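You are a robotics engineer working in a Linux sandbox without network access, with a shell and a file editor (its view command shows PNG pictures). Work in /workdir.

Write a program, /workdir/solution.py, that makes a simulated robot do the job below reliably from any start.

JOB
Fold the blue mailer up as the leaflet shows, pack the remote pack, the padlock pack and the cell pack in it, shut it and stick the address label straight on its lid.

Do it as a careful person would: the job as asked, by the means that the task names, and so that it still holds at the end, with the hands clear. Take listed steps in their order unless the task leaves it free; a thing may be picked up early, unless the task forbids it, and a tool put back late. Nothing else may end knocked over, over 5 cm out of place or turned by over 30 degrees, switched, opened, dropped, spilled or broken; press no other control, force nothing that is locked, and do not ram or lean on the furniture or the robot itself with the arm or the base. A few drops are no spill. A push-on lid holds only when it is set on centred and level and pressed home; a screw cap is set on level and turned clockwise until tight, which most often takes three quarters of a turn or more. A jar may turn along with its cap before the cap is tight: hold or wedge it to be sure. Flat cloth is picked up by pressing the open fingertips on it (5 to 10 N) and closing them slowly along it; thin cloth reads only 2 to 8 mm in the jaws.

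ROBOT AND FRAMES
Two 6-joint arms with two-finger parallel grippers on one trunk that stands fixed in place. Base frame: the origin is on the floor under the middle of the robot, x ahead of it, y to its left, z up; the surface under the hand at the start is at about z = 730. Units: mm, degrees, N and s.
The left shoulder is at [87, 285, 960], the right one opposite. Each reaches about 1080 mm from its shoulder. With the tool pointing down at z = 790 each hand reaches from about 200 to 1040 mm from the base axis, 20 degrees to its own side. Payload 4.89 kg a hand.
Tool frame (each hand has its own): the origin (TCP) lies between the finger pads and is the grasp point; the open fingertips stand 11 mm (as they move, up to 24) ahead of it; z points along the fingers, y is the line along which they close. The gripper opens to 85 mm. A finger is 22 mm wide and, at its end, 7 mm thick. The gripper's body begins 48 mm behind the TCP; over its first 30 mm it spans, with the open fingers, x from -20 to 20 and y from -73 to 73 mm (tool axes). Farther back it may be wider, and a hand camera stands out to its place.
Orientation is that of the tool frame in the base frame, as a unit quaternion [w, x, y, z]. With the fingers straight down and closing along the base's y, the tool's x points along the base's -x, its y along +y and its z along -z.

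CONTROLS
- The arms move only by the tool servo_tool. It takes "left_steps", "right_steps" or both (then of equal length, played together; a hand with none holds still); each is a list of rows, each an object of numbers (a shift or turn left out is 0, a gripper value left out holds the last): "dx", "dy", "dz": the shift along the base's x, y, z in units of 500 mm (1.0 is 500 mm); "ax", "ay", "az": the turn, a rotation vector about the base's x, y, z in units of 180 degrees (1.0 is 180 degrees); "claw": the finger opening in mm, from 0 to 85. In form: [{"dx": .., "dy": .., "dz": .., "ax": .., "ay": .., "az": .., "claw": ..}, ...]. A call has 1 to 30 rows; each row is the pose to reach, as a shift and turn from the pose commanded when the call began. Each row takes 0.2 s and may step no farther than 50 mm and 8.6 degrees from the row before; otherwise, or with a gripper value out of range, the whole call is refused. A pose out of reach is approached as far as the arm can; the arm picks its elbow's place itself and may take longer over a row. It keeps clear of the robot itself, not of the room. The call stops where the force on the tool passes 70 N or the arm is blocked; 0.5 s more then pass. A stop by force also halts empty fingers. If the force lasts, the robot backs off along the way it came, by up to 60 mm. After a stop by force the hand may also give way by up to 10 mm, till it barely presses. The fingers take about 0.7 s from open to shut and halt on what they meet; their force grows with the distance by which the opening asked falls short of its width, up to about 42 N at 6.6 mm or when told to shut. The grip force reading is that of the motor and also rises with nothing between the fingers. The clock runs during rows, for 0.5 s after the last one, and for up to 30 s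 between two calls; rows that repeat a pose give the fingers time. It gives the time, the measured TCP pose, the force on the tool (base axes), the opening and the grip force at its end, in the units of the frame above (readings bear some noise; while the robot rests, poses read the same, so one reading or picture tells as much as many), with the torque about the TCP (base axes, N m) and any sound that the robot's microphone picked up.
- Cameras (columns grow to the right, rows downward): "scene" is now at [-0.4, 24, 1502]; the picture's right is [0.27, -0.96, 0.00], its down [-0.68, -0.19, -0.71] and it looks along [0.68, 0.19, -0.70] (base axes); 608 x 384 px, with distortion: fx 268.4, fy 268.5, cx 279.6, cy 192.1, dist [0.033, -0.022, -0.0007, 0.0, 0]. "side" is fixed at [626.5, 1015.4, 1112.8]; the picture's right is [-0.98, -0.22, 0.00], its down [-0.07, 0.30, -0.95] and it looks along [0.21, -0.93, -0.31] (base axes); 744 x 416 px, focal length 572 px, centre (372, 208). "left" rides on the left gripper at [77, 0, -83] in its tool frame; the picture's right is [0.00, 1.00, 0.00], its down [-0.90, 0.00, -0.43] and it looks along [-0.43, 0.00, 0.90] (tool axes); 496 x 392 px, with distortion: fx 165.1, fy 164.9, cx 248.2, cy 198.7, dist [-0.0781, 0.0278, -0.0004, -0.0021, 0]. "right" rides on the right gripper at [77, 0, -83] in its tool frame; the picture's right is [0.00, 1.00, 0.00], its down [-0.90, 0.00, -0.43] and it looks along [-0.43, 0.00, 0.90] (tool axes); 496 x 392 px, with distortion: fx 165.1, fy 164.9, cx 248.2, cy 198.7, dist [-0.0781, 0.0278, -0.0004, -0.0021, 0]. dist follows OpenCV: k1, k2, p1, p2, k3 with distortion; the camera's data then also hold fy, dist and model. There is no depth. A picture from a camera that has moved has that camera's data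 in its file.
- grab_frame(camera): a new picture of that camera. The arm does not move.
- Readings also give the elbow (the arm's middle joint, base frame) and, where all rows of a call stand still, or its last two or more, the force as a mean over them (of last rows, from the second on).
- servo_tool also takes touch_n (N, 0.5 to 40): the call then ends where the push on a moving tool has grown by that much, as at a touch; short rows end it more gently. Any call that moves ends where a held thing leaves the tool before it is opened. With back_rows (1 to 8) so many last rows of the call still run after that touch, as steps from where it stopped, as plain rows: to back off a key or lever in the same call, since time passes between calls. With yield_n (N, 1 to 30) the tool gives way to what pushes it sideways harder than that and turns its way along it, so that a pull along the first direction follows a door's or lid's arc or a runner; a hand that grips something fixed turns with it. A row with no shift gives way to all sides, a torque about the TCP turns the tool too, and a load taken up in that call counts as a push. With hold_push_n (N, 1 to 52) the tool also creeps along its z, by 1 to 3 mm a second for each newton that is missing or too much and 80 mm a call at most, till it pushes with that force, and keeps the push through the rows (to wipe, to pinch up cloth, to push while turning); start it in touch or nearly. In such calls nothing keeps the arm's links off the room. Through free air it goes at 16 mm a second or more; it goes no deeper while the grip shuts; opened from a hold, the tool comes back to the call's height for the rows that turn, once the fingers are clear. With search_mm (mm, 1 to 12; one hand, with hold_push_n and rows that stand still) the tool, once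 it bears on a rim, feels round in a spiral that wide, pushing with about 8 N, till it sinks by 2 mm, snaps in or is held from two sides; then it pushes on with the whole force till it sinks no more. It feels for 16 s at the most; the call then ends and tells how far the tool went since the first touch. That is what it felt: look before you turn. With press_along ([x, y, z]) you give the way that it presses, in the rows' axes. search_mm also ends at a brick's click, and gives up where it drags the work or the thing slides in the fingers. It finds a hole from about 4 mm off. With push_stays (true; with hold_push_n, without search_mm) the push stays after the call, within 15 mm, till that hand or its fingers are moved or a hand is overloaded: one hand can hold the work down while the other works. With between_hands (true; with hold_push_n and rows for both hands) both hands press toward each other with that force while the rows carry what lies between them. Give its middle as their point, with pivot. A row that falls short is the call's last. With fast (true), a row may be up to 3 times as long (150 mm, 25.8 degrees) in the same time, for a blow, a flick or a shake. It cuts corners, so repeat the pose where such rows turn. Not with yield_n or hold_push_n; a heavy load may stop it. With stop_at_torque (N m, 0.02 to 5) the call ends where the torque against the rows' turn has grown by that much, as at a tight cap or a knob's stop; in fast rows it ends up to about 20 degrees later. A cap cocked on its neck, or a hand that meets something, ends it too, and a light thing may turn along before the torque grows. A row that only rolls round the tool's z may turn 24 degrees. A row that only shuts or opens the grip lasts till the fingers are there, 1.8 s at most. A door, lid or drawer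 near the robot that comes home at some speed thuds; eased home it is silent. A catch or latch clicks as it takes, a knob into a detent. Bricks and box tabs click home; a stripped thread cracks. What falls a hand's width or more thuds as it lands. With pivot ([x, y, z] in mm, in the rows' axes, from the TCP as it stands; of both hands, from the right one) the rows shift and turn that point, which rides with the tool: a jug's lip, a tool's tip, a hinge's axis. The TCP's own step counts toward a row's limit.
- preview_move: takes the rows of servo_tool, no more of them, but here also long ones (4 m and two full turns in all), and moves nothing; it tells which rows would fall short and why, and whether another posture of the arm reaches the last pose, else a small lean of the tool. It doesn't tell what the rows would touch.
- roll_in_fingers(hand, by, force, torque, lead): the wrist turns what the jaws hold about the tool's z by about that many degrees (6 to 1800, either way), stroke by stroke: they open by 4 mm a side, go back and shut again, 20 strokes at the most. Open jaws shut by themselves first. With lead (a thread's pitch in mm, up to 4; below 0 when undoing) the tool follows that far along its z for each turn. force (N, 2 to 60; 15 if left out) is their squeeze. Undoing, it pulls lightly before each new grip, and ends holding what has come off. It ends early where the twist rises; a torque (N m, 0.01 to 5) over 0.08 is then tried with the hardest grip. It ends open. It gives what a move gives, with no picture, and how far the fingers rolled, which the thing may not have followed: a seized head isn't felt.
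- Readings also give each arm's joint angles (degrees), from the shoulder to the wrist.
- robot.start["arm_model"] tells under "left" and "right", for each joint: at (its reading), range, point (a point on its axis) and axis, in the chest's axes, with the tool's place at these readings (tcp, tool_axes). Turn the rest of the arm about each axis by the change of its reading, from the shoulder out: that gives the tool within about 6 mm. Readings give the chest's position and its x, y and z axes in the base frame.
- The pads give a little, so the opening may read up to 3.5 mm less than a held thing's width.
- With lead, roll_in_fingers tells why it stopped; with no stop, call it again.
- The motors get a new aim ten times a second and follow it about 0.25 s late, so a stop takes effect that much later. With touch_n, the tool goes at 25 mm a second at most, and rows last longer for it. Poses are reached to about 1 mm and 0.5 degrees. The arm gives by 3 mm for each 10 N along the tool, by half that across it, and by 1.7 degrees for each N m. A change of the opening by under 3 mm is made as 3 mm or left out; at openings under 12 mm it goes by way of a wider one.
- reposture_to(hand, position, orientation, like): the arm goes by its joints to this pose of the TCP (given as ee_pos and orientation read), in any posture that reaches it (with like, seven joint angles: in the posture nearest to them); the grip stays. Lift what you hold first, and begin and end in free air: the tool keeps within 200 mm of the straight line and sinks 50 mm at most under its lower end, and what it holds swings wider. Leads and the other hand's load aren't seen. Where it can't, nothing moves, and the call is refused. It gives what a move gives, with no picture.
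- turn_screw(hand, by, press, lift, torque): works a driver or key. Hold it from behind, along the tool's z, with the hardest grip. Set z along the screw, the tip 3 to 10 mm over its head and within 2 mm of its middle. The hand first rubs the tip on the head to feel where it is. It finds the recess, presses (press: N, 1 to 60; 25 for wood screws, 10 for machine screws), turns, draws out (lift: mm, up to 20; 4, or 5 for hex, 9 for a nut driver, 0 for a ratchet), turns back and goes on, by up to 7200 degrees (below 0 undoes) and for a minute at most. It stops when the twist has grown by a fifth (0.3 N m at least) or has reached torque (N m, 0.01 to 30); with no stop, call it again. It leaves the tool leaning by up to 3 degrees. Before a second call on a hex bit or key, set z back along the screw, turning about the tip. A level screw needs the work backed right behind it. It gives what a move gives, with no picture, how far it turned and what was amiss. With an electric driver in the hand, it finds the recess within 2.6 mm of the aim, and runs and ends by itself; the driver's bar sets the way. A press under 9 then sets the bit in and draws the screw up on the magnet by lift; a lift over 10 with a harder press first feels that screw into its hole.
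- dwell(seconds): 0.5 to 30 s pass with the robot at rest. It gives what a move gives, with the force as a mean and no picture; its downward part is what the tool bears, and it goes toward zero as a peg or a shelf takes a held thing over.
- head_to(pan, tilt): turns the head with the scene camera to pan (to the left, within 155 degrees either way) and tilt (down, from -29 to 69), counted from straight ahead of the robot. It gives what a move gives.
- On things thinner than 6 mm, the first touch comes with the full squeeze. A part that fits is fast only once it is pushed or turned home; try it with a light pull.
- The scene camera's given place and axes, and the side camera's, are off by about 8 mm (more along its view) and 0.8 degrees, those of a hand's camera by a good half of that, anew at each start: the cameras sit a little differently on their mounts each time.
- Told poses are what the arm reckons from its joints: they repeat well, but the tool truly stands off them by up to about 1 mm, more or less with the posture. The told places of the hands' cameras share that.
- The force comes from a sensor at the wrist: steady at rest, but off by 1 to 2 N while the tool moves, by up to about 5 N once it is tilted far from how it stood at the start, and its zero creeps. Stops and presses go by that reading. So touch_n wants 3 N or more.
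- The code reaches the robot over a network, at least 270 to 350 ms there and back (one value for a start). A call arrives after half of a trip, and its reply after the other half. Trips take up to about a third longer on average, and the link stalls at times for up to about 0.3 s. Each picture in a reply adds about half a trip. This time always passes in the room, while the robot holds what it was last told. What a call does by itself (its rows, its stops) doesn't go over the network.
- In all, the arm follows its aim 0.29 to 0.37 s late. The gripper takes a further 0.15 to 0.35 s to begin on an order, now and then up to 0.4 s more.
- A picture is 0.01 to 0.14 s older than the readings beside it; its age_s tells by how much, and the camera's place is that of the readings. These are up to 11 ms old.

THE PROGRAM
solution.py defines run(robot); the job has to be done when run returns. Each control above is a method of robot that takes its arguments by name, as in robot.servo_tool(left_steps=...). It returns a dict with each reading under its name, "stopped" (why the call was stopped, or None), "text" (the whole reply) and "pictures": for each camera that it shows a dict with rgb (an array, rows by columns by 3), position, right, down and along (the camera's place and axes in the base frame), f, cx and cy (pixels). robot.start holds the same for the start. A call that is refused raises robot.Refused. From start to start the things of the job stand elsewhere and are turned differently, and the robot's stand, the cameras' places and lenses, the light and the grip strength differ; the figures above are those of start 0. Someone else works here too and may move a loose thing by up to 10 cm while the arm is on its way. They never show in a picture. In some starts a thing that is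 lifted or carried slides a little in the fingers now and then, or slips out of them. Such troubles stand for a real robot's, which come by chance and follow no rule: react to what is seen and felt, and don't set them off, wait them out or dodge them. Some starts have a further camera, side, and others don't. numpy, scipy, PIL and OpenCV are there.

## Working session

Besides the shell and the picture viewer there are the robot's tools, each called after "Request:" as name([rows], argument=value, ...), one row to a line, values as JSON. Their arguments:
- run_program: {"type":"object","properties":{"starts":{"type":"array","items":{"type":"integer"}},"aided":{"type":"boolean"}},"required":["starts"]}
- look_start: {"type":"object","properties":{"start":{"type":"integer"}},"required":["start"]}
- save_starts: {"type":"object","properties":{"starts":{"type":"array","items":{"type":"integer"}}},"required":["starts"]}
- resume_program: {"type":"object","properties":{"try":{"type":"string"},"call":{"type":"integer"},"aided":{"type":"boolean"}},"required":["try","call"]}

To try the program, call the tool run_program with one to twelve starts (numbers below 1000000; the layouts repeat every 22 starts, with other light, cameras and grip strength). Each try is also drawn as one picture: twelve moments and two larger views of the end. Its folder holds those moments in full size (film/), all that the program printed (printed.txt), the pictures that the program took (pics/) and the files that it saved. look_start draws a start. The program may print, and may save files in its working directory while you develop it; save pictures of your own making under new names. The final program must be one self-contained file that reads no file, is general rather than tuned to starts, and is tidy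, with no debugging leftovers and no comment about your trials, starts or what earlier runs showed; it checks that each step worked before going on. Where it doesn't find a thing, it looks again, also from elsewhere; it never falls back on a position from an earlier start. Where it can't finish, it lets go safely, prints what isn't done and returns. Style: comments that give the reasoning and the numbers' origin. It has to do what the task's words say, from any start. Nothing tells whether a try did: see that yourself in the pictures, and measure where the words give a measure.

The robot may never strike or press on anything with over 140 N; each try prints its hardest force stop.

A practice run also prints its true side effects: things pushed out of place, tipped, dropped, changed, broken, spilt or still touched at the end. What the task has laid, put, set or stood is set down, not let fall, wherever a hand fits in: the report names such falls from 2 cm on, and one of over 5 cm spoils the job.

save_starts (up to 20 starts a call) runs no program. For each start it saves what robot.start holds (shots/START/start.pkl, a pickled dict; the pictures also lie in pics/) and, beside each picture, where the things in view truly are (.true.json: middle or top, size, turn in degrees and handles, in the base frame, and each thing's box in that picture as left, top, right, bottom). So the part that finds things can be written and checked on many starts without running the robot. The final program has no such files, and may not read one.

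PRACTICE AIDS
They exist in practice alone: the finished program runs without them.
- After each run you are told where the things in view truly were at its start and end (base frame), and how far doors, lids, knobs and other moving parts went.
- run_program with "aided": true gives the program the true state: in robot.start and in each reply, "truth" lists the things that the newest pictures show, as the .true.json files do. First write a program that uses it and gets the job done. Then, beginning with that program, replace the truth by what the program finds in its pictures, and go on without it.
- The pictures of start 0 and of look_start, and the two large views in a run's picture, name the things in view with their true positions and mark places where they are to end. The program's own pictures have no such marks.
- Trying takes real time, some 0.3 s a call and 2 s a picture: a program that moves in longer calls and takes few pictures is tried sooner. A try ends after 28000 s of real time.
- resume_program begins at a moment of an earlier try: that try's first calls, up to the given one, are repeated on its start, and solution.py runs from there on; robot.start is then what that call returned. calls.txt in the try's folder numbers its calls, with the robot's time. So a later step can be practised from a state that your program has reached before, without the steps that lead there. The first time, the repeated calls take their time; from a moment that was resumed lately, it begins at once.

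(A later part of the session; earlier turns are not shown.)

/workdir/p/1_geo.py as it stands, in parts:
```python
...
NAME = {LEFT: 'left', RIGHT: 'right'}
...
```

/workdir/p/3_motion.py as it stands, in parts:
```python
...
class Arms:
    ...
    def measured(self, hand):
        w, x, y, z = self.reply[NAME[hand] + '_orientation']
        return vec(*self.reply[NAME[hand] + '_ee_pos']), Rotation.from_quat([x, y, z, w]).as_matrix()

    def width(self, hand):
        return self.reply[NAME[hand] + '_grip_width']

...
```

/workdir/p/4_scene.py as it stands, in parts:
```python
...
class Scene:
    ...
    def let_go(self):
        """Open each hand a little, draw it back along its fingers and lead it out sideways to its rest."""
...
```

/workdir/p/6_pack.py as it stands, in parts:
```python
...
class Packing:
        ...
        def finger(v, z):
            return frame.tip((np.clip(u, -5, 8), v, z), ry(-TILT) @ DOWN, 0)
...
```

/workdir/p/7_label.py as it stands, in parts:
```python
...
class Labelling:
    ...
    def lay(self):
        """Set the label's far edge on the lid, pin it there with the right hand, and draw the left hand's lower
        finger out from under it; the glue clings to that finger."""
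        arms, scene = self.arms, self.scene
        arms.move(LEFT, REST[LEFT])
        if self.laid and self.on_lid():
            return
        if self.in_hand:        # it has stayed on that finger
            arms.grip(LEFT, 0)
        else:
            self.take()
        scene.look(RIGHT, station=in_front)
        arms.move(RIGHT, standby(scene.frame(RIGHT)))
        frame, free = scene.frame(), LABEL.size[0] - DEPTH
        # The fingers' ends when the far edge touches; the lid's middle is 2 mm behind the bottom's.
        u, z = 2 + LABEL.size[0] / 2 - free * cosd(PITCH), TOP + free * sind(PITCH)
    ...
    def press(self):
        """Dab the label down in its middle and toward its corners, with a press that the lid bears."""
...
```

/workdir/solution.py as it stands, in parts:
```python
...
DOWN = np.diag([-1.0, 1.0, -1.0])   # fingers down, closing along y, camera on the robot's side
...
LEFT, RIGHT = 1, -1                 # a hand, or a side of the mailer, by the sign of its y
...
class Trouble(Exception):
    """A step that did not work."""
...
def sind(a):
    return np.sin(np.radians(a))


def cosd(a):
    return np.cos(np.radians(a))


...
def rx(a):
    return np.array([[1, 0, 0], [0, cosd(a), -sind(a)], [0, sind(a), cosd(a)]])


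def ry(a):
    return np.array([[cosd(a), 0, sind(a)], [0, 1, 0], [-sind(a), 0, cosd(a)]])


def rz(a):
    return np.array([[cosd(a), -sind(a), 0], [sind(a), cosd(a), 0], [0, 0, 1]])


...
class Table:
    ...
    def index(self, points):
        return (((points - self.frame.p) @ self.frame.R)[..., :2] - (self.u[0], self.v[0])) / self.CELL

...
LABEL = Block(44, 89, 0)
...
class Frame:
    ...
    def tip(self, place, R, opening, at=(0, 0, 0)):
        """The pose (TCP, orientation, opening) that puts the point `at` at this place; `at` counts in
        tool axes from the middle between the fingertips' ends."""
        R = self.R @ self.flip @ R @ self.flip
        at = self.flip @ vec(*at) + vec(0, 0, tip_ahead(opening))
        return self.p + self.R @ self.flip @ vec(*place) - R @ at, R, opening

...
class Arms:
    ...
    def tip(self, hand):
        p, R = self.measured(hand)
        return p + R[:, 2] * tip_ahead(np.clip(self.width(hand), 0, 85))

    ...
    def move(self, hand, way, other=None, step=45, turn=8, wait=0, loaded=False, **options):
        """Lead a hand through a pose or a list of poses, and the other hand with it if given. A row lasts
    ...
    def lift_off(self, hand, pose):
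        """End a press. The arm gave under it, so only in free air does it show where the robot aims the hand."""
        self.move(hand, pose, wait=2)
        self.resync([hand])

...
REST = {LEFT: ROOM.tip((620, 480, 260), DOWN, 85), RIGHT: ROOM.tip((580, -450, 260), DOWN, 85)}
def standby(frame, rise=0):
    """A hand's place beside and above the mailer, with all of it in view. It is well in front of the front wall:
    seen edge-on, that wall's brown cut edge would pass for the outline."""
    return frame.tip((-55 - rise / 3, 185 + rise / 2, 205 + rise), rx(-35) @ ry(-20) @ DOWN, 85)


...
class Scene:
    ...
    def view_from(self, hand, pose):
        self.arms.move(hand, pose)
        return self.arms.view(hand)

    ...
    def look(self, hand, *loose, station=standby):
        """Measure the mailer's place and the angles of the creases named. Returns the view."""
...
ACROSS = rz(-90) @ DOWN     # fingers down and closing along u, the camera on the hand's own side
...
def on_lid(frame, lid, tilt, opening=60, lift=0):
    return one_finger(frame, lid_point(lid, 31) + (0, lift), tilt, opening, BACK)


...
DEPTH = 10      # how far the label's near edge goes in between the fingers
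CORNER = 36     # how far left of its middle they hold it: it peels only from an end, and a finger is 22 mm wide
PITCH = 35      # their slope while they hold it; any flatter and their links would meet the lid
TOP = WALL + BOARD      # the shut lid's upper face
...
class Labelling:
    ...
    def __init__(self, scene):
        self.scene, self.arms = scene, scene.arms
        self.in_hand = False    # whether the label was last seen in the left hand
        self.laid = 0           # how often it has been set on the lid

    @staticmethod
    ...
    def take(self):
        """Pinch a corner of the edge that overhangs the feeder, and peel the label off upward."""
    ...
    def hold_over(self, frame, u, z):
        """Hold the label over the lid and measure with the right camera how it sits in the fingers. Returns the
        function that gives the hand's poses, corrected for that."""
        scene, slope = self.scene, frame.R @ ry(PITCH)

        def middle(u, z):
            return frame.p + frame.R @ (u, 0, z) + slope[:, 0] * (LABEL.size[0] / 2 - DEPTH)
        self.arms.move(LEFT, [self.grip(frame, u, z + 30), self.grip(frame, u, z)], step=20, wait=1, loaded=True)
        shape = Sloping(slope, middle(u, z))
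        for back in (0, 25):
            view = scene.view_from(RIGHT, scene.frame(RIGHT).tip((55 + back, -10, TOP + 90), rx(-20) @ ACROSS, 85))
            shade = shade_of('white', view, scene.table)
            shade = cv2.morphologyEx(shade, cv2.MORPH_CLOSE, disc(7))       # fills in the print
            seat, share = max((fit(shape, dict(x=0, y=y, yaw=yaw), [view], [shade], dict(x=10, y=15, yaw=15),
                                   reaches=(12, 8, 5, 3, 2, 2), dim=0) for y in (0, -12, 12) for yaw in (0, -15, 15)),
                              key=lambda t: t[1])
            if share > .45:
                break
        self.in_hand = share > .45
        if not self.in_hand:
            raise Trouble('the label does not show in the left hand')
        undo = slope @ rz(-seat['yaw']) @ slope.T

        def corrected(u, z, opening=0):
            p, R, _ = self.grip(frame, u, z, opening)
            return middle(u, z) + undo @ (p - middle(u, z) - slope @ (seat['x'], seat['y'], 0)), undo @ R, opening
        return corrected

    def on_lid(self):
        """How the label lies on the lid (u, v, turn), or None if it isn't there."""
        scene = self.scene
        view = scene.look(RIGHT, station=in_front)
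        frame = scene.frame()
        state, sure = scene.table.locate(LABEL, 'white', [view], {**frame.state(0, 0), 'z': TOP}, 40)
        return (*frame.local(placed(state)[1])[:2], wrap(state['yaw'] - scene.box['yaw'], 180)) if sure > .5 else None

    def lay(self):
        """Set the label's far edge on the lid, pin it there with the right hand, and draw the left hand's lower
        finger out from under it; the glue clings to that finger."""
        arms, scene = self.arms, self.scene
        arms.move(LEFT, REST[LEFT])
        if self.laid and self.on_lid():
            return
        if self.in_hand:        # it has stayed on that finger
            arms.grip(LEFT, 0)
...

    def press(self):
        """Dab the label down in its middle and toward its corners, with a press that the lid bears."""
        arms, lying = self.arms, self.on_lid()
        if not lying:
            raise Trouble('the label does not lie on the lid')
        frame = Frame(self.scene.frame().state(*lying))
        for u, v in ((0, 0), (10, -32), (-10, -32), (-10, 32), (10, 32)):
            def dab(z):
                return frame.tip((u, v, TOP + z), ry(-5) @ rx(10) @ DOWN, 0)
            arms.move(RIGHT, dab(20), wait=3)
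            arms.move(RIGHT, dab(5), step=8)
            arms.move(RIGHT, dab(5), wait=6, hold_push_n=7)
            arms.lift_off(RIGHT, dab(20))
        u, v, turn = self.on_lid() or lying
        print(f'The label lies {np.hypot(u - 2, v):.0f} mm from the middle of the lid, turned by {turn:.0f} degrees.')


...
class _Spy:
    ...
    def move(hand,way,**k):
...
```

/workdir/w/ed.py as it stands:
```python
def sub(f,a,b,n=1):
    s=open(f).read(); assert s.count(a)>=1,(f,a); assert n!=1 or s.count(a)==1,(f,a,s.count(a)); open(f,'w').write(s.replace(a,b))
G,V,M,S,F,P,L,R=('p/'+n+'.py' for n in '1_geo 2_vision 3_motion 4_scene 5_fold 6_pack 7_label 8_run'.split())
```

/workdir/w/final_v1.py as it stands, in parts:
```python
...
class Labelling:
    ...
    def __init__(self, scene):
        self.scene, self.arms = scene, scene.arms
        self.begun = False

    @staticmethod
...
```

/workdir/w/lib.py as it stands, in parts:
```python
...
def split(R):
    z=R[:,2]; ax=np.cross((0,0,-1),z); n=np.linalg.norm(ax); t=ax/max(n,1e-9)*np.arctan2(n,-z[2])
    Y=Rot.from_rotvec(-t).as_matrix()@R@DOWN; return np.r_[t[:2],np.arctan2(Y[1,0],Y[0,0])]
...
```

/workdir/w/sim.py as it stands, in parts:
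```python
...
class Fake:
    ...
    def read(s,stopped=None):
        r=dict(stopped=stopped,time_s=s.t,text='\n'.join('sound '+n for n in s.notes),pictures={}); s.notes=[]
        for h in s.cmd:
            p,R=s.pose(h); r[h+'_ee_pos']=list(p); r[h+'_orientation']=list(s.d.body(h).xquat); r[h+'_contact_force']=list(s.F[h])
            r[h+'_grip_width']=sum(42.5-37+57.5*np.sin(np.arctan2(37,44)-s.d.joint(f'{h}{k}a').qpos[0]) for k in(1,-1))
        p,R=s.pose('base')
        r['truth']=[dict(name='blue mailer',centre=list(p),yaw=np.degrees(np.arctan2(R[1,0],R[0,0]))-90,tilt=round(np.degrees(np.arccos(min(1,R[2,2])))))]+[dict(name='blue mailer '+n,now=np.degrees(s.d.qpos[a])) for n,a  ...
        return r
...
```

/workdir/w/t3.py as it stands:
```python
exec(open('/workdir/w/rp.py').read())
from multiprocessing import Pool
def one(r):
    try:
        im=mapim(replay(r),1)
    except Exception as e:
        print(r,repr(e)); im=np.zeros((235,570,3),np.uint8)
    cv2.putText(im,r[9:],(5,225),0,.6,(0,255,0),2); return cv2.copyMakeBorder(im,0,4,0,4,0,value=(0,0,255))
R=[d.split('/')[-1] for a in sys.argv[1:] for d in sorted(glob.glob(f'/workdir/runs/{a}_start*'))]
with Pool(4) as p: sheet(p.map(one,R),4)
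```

```bash
cd /workdir && tail -19 runs/051_start104/log.txt | w/fl | cut -c1-170; python - <<'E'
import cv2,glob,numpy as np
F=[f for f in sorted(glob.glob('/workdir/runs/051_start104/pics/*.png')) if not f.split('/')[-1].startswith('000') and 'scene' not in f][-10:]
I=[]
for f in F[::2]+F[1::2]:
    im=cv2.imread(f)[150:310,170:350]; im=cv2.resize(im,None,fx=2,fy=2,interpolation=cv2.INTER_CUBIC); cv2.putText(im,f.split('/')[-1],(5,20),0,.6,(0,255,0),2); I.append(im)
cv2.imwrite('/workdir/w/m.jpg',np.vstack([np.hstack(I[i:i+5]) for i in range(0,len(I),5)]))
E
```

```text
#424 lay26 FL(0,4,2) R(19,15,73)w0 FR(1,-3,13) lab(6,3,74,0,25)
#425 lay28 FL(-1,4,3) R(19,15,73)w0 FR(2,-1,8) lab(6,3,75,0,25)
#426 lay30 L(-8,39,78)w13 FR(0,-1,8) lab(4,1,76,-2,9)
open {'centre': [721.0, 219.0, 806.0], 'yaw': -91.0, 'tilt': 9, 'foot_top_z': [795.0, 817.0]}
open {'centre': [721.0, 219.0, 806.0], 'yaw': -91.0, 'tilt': 9, 'foot_top_z': [795.0, 817.0]} R[18.4 15.3 70.6]
#429 lay30 L(-11,40,78)w13 FR(-1,-1,8) Lfe=89 Rbe=90 rem(4,51,12,-1,0) lab(4,1,75,-1,6)
b3 {'centre': [721.0, 219.0, 805.0], 'yaw': -90.0, 'tilt': 6, 'foot_top_z': [795.0, 816.0]}
b3 {'centre': [721.0, 218.0, 805.0], 'yaw': -90.0, 'tilt': 5, 'foot_top_z': [795.0, 816.0]} R[18.4 15.3 70.2]
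#432 lay30 L(-14,39,79)w13 FR(-1,-1,8) lab(3,2,68,0,2)
b6 {'centre': [720.0, 220.0, 798.0], 'yaw': -89.0, 'tilt': 2, 'foot_top_z': [795.0, 801.0]}
b6 {'centre': [720.0, 220.0, 798.0], 'yaw': -89.0, 'tilt': 2, 'foot_top_z': [795.0, 801.0]} R[18.5 15.5 70. ]
#435 lay30 L(-18,39,78)w13 FR(-1,-1,7) lab(3,3,67,0,2)
b10 {'centre': [720.0, 221.0, 797.0], 'yaw': -89.0, 'tilt': 2, 'foot_top_z': [795.0, 800.0]}
b10 {'centre': [720.0, 221.0, 797.0], 'yaw': -89.0, 'tilt': 2, 'foot_top_z': [795.0, 800.0]} R[18.5 15.5 70. ]
#438 lay30 L(-24,40,79)w13 FR(-1,-2,9)
b16 {'centre': [720.0, 221.0, 797.0], 'yaw': -89.0, 'tilt': 2, 'foot_top_z': [795.0, 799.0]}
b16 {'centre': [720.0, 221.0, 797.0], 'yaw': -89.0, 'tilt': 2, 'foot_top_z': [795.0, 799.0]} R[18.5 15.5 69.9]
EXC Trouble('stop') @ move:1995 < lay:1807 < CUSTOM:1998
== end call 440 t=828
```

View /workdir/w/m.jpg

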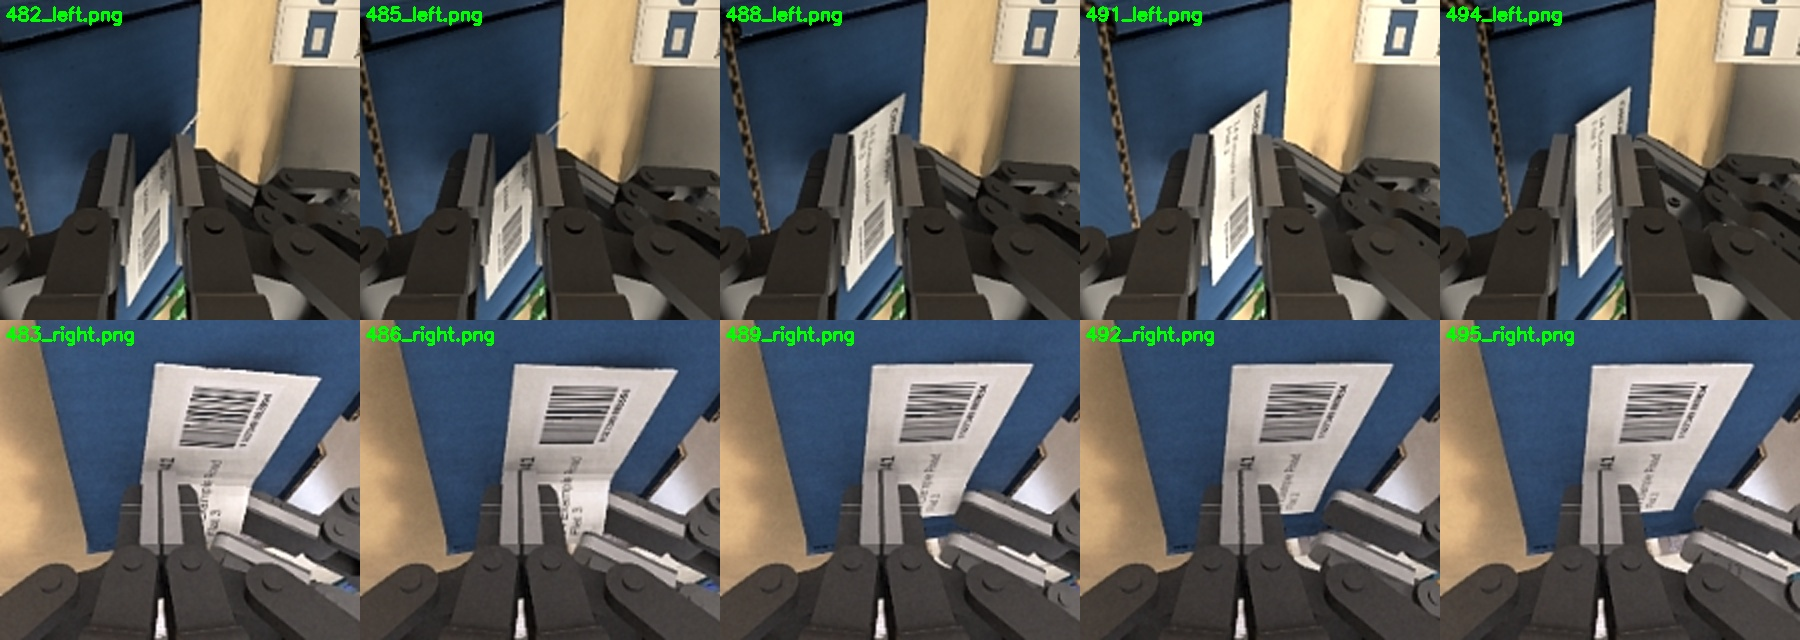

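```bash
cd /workdir && python - <<'E'
exec(open('w/ed.py').read())
sub(L,'''pin it there with the right hand, and draw the left hand's lower
        finger out from under it; the glue clings to that finger."""''','''pin it there with the right hand, and draw the left hand off
        it; it clings to the open fingers."""''')
sub(L,"# it has stayed on that finger","# it has stayed on a finger")
E
cat > w/x.py <<'E'

def CUSTOM(scene,folding,packing,labelling):
    scene.arms.aim={h:(*scene.arms.measured(h),float(np.clip(scene.arms.width(h),0,85))) for h in NAME}
    labelling.laid=1; labelling.in_hand=True
    scene.let_go()
    labelling.lay(); labelling.press()
CALL=431
FINE=('lab',)
E
w/build dev "RESUME=('/workdir/w/s104.pk',10)$(cat w/x.py)"
```

```text
(no output)
```

Request:
resume_program(try="047_start104", call=431, aided=true)

```text
start 104: the program ran to its end; ended at 874 s after 17 calls; force stops 0; side effects: order label is still touched; picture: runs/052_start104/film.png
truly, at the start (base frame, mm): blue mailer middle [787.0, 301.0, 731.0], turned -68.0 degrees; remote pack middle [729.0, 35.0, 739.0], turned -31.0 degrees; blue mailer inside top [790.0, 302.0, 733.0], turned -68.0 degrees; padlock pack middle [820.0, 8.0, 738.0], turned -107.0 degrees; cell pack middle [986.0, 86.0, 738.0], turned 153.0 degrees; address label middle [938.0, 551.0, 806.0], turned -79.0 degrees; green lead middle [777.0, -70.0, 734.0]; black lead middle [777.0, -175.0, 734.0]; blue mailer left front ear middle [669.0, 375.0, 731.0], turned to -0.0 degrees (shut 90.0, open 0.0); green plug middle [878.0, -96.0, 737.0], turned -90.0 degrees; green plug middle [878.0, -44.0, 737.0], turned -90.0 degrees; blue mailer left wall top middle [727.0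, 449.0, 731.0], turned to -0.0 degrees (shut 90.0, open 0.0); blue mailer left inner wall middle [714.0, 481.0, 731.0], turned to -0.0 degrees (shut 90.0, open 0.0); blue mailer left outer wall middle [740.0, 417.0, 731.0], turned to -0.0 degrees (shut 90.0, open 0.0); blue mailer front wall middle [710.0, 270.0, 731.0], turned to 0.0 degrees (shut 90.0, open 0.0); black plug middle [868.0, -149.0, 737.0], turned -90.0 degrees
truly, at the end (base frame, mm): blue mailer middle [717.0, 219.0, 731.0], turned -90.0 degrees; remote pack middle [721.0, 269.0, 742.0], turned -90.0 degrees; address label middle [736.0, 242.0, 816.0], turned -48.0 degrees; blue mailer lid middle [717.0, 219.0, 792.0], turned to 91.3 degrees (shut 90.0, open 0.0); blue mailer left wall top middle [716.0, 309.0, 794.0], turned to 91.0 degrees (shut 90.0, open 0.0); blue mailer left lid wing middle [717.0, 300.0, 769.0], turned to 92.9 degrees (shut 90.0, open 0.0); blue mailer tuck flap middle [668.0, 219.0, 762.0], turned to 88.3 degrees (shut 90.0, open 0.0); blue mailer front wall middle [665.0, 219.0, 763.0], turned to 89.3 degrees (shut 90.0, open 0.0); blue mailer left inner wall middle [716.0, 306.0, 764.0], turned to 88.4 degrees (shut 90.0, open 0.0); blue mailer left front ear middle [687.0, 309.0, 762.0], turned to 89.4 degrees (shut 90.0, open 0.0); blue mailer left outer wall middle [716.0, 313.0, 763.0], turned to 89.6 degrees (shut 90.0, open 0.0); blue mailer back wall middle [767.0, 220.0, 763.0], turned to 91.1 degrees (shut 90.0, open 0.0); blue mailer right wall top middle [717.0, 129.0, 795.0], turned to 88.1 degrees (shut 90.0, open 0.0); blue mailer right lid wing middle [719.0, 138.0, 769.0], turned to 92.0 degrees (shut 90.0, open 0.0); blue mailer right inner wall middle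 [717.0, 133.0, 764.0], turned to 91.3 degrees (shut 90.0, open 0.0); blue mailer right outer wall middle [717.0, 126.0, 763.0], turned to 89.6 degrees (shut 90.0, open 0.0)
truly, parts that move: blue mailer left front ear turns from 90 (shut) to 0 (open) degrees: -0 at the start, -0 to 89.4 on the way, 89.4 at the end; blue mailer left wall top turns from 90 (shut) to 0 (open) degrees: -0 at the start, -0 to 91 on the way, 91 at the end; blue mailer left inner wall turns from 90 (shut) to 0 (open) degrees: -0 at the start, -0 to 88.4 on the way, 88.4 at the end; blue mailer left outer wall turns from 90 (shut) to 0 (open) degrees: -0 at the start, -0 to 89.6 on the way, 89.6 at the end; blue mailer front wall turns from 90 (shut) to 0 (open) degrees: 0 at the start, 0 to 89.3 on the way, 89.3 at the end; blue mailer lid turns from 90 (shut) to 0 (open) degrees: 91.2 at the start, 91.2 to 91.5 on the way, 91.3 at the end; blue mailer left lid wing turns from 90 (shut) to 0 (open) degrees: 92.9 at the start, 92.9 to 92.9 on the way, 92.9 at the end; blue mailer right wall top turns from 90 (shut) to 0 (open) degrees: 88.1 at the start, 88.1 to 88.1 on the way, 88.1 at the end
The mailer is folded, packed, shut and labelled.
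```

```bash
cd /workdir && cat runs/052_start104/log.txt | w/fl | cut -c1-130 | head -36; tail -3 runs/052_start104/log.txt | cut -c1-150
```

```text
#432 let_go14 L(-57,183,205)w85 lid=91 Rs=88 tuck=88 front=89 Ls=91 back=91 Ri=91 Ro=90 Lw=93 Li=88 Lfe=89 Lo=90
#433 let_go14 L(-96,261,260)w85
#434 let_go14 R(-9,-11,145)w85
#435 let_go14 R(-24,-11,214)w85
#436 let_go14 R(-24,-200,214)w85
#437 let_go14 R(-137,-669,260)w85
#438 lay4 L(-96,261,260)w85
#439 view_from1 R(-11,-10,145)w85
  look#440 0.69 (717.2,218.1,0.5)
  see#440 add 0.00 err(118.2,-238.4,-71.7)
#441 lay8 L(-94,263,247)w0
#442 view_from1 R(-10,-10,145)w85
  look#443 0.72 (717.2,218.1,0.5)
#444 lay12 R(-54,-184,205)w85
#445 hold_over7 L(-4,36,100)w0
#446 view_from1 R(56,10,155)w85
#448 view_from1 R(62,9,155)w85 |right hand out of reach, approached as far as the arm can: row 1 (row 1: joint 3 at its end (1 is 
EXC Trouble('a pose was out of reach') @ move:653 < view_from:721 < hold_over:1751 < lay:1793
== end call 448 t=874
#448 view_from1 R(62,9,155)w85 |right hand out of reach, approached as far as the arm can: row 1 (row 1: joint 3 at its end (1 is at the shoulder); sh
EXC Trouble('a pose was out of reach') @ move:653 < view_from:721 < hold_over:1751 < lay:1793
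== end call 448 t=874
```

```bash
cd /workdir && ls runs/052_start104/pics | tail -4; cp runs/052_start104/pics/$(ls runs/052_start104/pics | grep png | tail -1) w/m.png
```

```text
502_right.json
502_right.png
506_right.json
506_right.png
```

View /workdir/w/m.png

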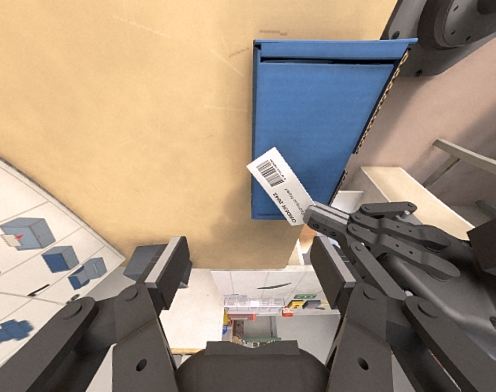

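```bash
cd /workdir && python - <<'E'
exec(open('w/ed.py').read())
s=open(L).read()
a=s.index("    def lay(self):"); b=s.index("    def press(self):")
s=s[:a]+'''    def transfer(self, push):
        """Set the label's far edge on the lid, pin it there with the right hand, and draw the left hand off it;
        it clings to the open fingers. They shut again at once, in case it has come along."""
        arms, frame, free = self.arms, self.scene.frame(), LABEL.size[0] - DEPTH
        arms.move(RIGHT, standby(self.scene.frame(RIGHT)))
        # The fingers' ends when the far edge touches; the lid's middle is 2 mm behind the bottom's.
        u, z = 2 + LABEL.size[0] / 2 - free * cosd(PITCH), TOP + free * sind(PITCH)
        grip = self.hold_over(frame, u, z + 15)

        def pin(v, z):      # nearly in line with the left fingers, so that their pull doesn't turn the label
            return frame.tip((18, CORNER + v, TOP + z), rx(25) @ ry(10) @ rz(90) @ DOWN, 0, (-11, 0, 0))
        arms.move(RIGHT, pin(-90, 70))
        arms.move(LEFT, grip(u, z + 15), wait=1, loaded=True)
        arms.move(LEFT, grip(u, z), step=5, wait=1, loaded=True)
        # Going lower swings the label down about its far edge, and leaves room for the lower finger to open.
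        u, z = u - 3, TOP + 12
        arms.move(LEFT, grip(u, z), step=3, wait=1)
        arms.move(RIGHT, [pin(-10, 25), pin(-10, 6)], wait=2)
        arms.move(RIGHT, pin(-10, 6), wait=5, hold_push_n=push, push_stays=True)
        arms.move(LEFT, grip(u, z, 13), wait=4)
        arms.move(LEFT, [grip(u - back, z, 13) for back in (8, 16, 40)], step=4)
        arms.move(LEFT, grip(u - 40, z), wait=3)
        arms.move(LEFT, [grip(u - 46, z + 50), (*standby(frame)[:2], 0)])
        arms.lift_off(RIGHT, pin(-10, 40))

    def lay(self):
        self.arms.move(LEFT, REST[LEFT])
        if self.begun and self.on_lid():
            return
        self.take()
        self.begun = True
        self.scene.look(RIGHT, station=in_front)
        for push in (8, 12, 12):    # the label clings with about as much as a 4 N pin holds
            self.transfer(push)
            if self.on_lid():
                return
        raise Trouble('the label does not lie on the lid')

'''+s[b:]
open(L,'w').write(s)
sub(L,"""        self.in_hand = False    # whether the label was last seen in the left hand
        self.laid = 0           # how often it has been set on the lid
""","""        self.begun = False
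""")
sub(L,"""        self.in_hand = share > .45
        if not self.in_hand:
            raise""","""        else:
            raise""")
sub(L,"""        for back in (0, 25):
            view = scene.view_from(RIGHT, scene.frame(RIGHT).tip((55 + back, -10, TOP + 90), rx(-20) @ ACROSS, 85))
""","""        for place in ((55, -10, TOP + 90), (40, 15, TOP + 80)):
            view = scene.view_from(RIGHT, scene.frame(RIGHT).tip(place, rx(-20) @ ACROSS, 85))
""")
E
cat > w/x.py <<'E'

def CUSTOM(scene,folding,packing,labelling):
    scene.arms.aim={h:(*scene.arms.measured(h),float(np.clip(scene.arms.width(h),0,85))) for h in NAME}
    tr=labelling.transfer; n=[0]
    def transfer(push):
        n[0]+=1; tr(2 if n[0]==1 else push)
    labelling.transfer=transfer
    labelling.lay(); labelling.press()
CALL=403
FINE=()
E
w/build dev "RESUME=('/workdir/w/s104.pk',10)$(cat w/x.py)"; sed -i 's/for place in ((55, -10, TOP + 90), (40, 15, TOP + 80))/for place in ((40, 15, TOP + 80), (55, -10, TOP + 90))/' solution.py
```

```text
(no output)
```

Request:
resume_program(try="047_start104", call=403, aided=true)

```text
start 104: the program ran to its end; ended at 920 s after 70 calls; force stops 0; side effects: none; picture: runs/053_start104/film.png
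truly, at the start (base frame, mm): blue mailer middle [787.0, 301.0, 731.0], turned -68.0 degrees; remote pack middle [729.0, 35.0, 739.0], turned -31.0 degrees; blue mailer inside top [790.0, 302.0, 733.0], turned -68.0 degrees; padlock pack middle [820.0, 8.0, 738.0], turned -107.0 degrees; cell pack middle [986.0, 86.0, 738.0], turned 153.0 degrees; address label middle [938.0, 551.0, 806.0], turned -79.0 degrees; green lead middle [777.0, -70.0, 734.0]; black lead middle [777.0, -175.0, 734.0]; blue mailer left front ear middle [669.0, 375.0, 731.0], turned to -0.0 degrees (shut 90.0, open 0.0); green plug middle [878.0, -96.0, 737.0], turned -90.0 degrees; green plug middle [878.0, -44.0, 737.0], turned -90.0 degrees; blue mailer left wall top middle [727.0, 449.0, 731.0], turned to -0.0 degrees (shut 90.0, open 0.0); blue mailer left inner wall middle [714.0, 481.0, 731.0], turned to -0.0 degrees (shut 90.0, open 0.0); blue mailer left outer wall middle [740.0, 417.0, 731.0], turned to -0.0 degrees (shut 90.0, open 0.0); blue mailer front wall middle [710.0, 270.0, 731.0], turned to 0.0 degrees (shut 90.0, open 0.0); black plug middle [868.0, -149.0, 737.0], turned -90.0 degrees
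truly, at the end (base frame, mm): address label middle [719.0, 223.0, 794.0], turned -90.0 degrees; blue mailer lid middle [717.0, 219.0, 792.0], turned to 91.5 degrees (shut 90.0, open 0.0); blue mailer right wall top middle [717.0, 129.0, 795.0], turned to 88.1 degrees (shut 90.0, open 0.0); blue mailer tuck flap middle [668.0, 219.0, 762.0], turned to 88.1 degrees (shut 90.0, open 0.0); blue mailer front wall middle [665.0, 219.0, 763.0], turned to 89.3 degrees (shut 90.0, open 0.0); blue mailer left wall top middle [716.0, 310.0, 794.0], turned to 91.0 degrees (shut 90.0, open 0.0); blue mailer back wall middle [767.0, 220.0, 763.0], turned to 91.1 degrees (shut 90.0, open 0.0); blue mailer right inner wall middle [717.0, 133.0, 764.0], turned to 91.3 degrees (shut 90.0, open 0.0); blue mailer right outer wall middle [717.0, 126.0, 763.0], turned to 89.6 degrees (shut 90.0, open 0.0); blue mailer left inner wall middle [716.0, 306.0, 764.0], turned to 88.4 degrees (shut 90.0, open 0.0); blue mailer left outer wall middle [716.0, 313.0, 763.0], turned to 89.6 degrees (shut 90.0, open 0.0); green lead middle [777.0, -70.0, 734.0]; green plug middle [878.0, -44.0, 737.0], turned -90.0 degrees; green plug middle [878.0, -96.0, 737.0], turned -90.0 degrees; label feeder middle [998.0, 563.0, 767.0], turned -79.0 degrees; black lead middle [777.0, -175.0, 734.0]
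truly, parts that move: blue mailer left front ear turns from 90 (shut) to 0 (open) degrees: -0 at the start, -0 to -0 on the way, -0 at the end; blue mailer left wall top turns from 90 (shut) to 0 (open) degrees: -0 at the start, -0 to 91 on the way, 91 at the end; blue mailer left inner wall turns from 90 (shut) to 0 (open) degrees: -0 at the start, -0 to 88.4 on the way, 88.4 at the end; blue mailer left outer wall turns from 90 (shut) to 0 (open) degrees: -0 at the start, -0 to 89.6 on the way, 89.6 at the end; blue mailer front wall turns from 90 (shut) to 0 (open) degrees: 0 at the start, 0 to 89.3 on the way, 89.3 at the end; blue mailer right wall top turns from 90 (shut) to 0 (open) degrees: 88.1 at the start, 88.1 to 88.1 on the way, 88.1 at the end; blue mailer right outer wall turns from 90 (shut) to 0 (open) degrees: 89.6 at the start, 89.6 to 89.6 on the way, 89.6 at the end; blue mailer right lid wing turns from 90 (shut) to 0 (open) degrees: 92 at the start, 92 to 92 on the way, 92 at the end
The label lies 5 mm from the middle of the lid, turned by -0 degrees.
The mailer is folded, packed, shut and labelled.
```

```bash
cd /workdir && cat runs/053_start104/log.txt | w/fl | cut -c1-130 | sed -n '13,52p'; tail -3 runs/053_start104/log.txt | cut -c1-150
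```

```text
#417 hold_over7 L(-4,37,100)w0
#418 view_from1 R(41,-15,146)w85
#420 transfer11 R(18,-64,131)w0
#421 transfer12 L(-5,42,101)w0
#422 transfer13 L(-5,42,86)w0
#423 transfer16 L(-8,42,81)w1 FL(0,3,6)
#424 transfer17 R(19,14,73)w0 FR(1,-3,14)
#425 transfer18 FL(1,3,5) R(20,12,74)w0
#426 transfer19 L(-9,42,78)w13
#427 transfer20 L(-48,41,79)w13
#428 transfer21 L(-47,41,81)w1 FL(2,2,4)
#429 transfer22 L(-51,178,195)w0
#430 transfer23 R(18,15,103)w0
#431 view_from1 R(-9,-10,145)w85
  look#432 0.73 (717.3,218.0,0.6)
  see#432 add 0.00 err(45.7,-164.9,73.9)
#433 transfer4 R(-55,-184,204)w85
#434 hold_over7 L(-4,37,100)w0 FR(0,-2,4)
#435 view_from1 R(40,-14,144)w85
#437 transfer11 R(18,-63,130)w0
#438 transfer12 L(-5,41,101)w0
#439 transfer13 L(-5,41,86)w0
#440 transfer16 L(-8,41,81)w1 FL(0,3,5)
#441 transfer17 R(20,17,73)w0 FR(0,-3,14)
#442 transfer18 R(20,17,73)w0 FR(0,-2,13)
#443 transfer19 L(-9,42,78)w13 FR(0,-3,12)
#444 transfer20 L(-49,41,79)w13 FR(0,-3,12)
#445 transfer21 L(-49,41,79)w0 FR(1,-3,12)
#446 transfer22 L(-51,178,195)w0 FR(0,-3,12)
#447 transfer23 R(16,17,94)w0
#448 view_from1 R(-10,-10,145)w85
  look#449 0.74 (717.1,218.1,0.6)
  see#449 add 1.00 err(-0.2,-0.3,0.4)
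#450 view_from1 R(-9,-10,145)w85
  look#451 0.73 (717.1,218.1,0.6)
  see#451 add 1.00 err(-0.1,-0.3,0.4)
#452 press9 R(2,4,86)w0
#453 press10 R(2,5,70)w0
#454 press11 R(2,6,64)w0 FR(-1,-2,6)
#455 press12 R(2,4,83)w0
  look#473 0.72 (717.3,218.1,0.5)
  see#473 add 0.91 err(-0.0,-0.3,0.4)
== end call 473 t=920
```

```bash
cd /workdir && cat w/build && w/build && wc solution.py && awk 'length>120' solution.py | head && python -m py_compile solution.py && echo ok
```

```text
#!/bin/bash
# w/build -> final ; w/build dev "CHEAT=1;UPTO=99;RESUME=None" -> with logging
cd /workdir; cat p/[0-9]*.py > solution.py
if [ "$1" = dev ]; then cat w/dev.py >> solution.py; echo "CHEAT=0;UPTO=99;RESUME=None" >> solution.py; echo "$2" >> solution.py; fi
python -m pyflakes solution.py 2>/dev/null | head; python -c "import ast;ast.parse(open('solution.py').read())"
 1863 12333 96418 solution.py
ok
```

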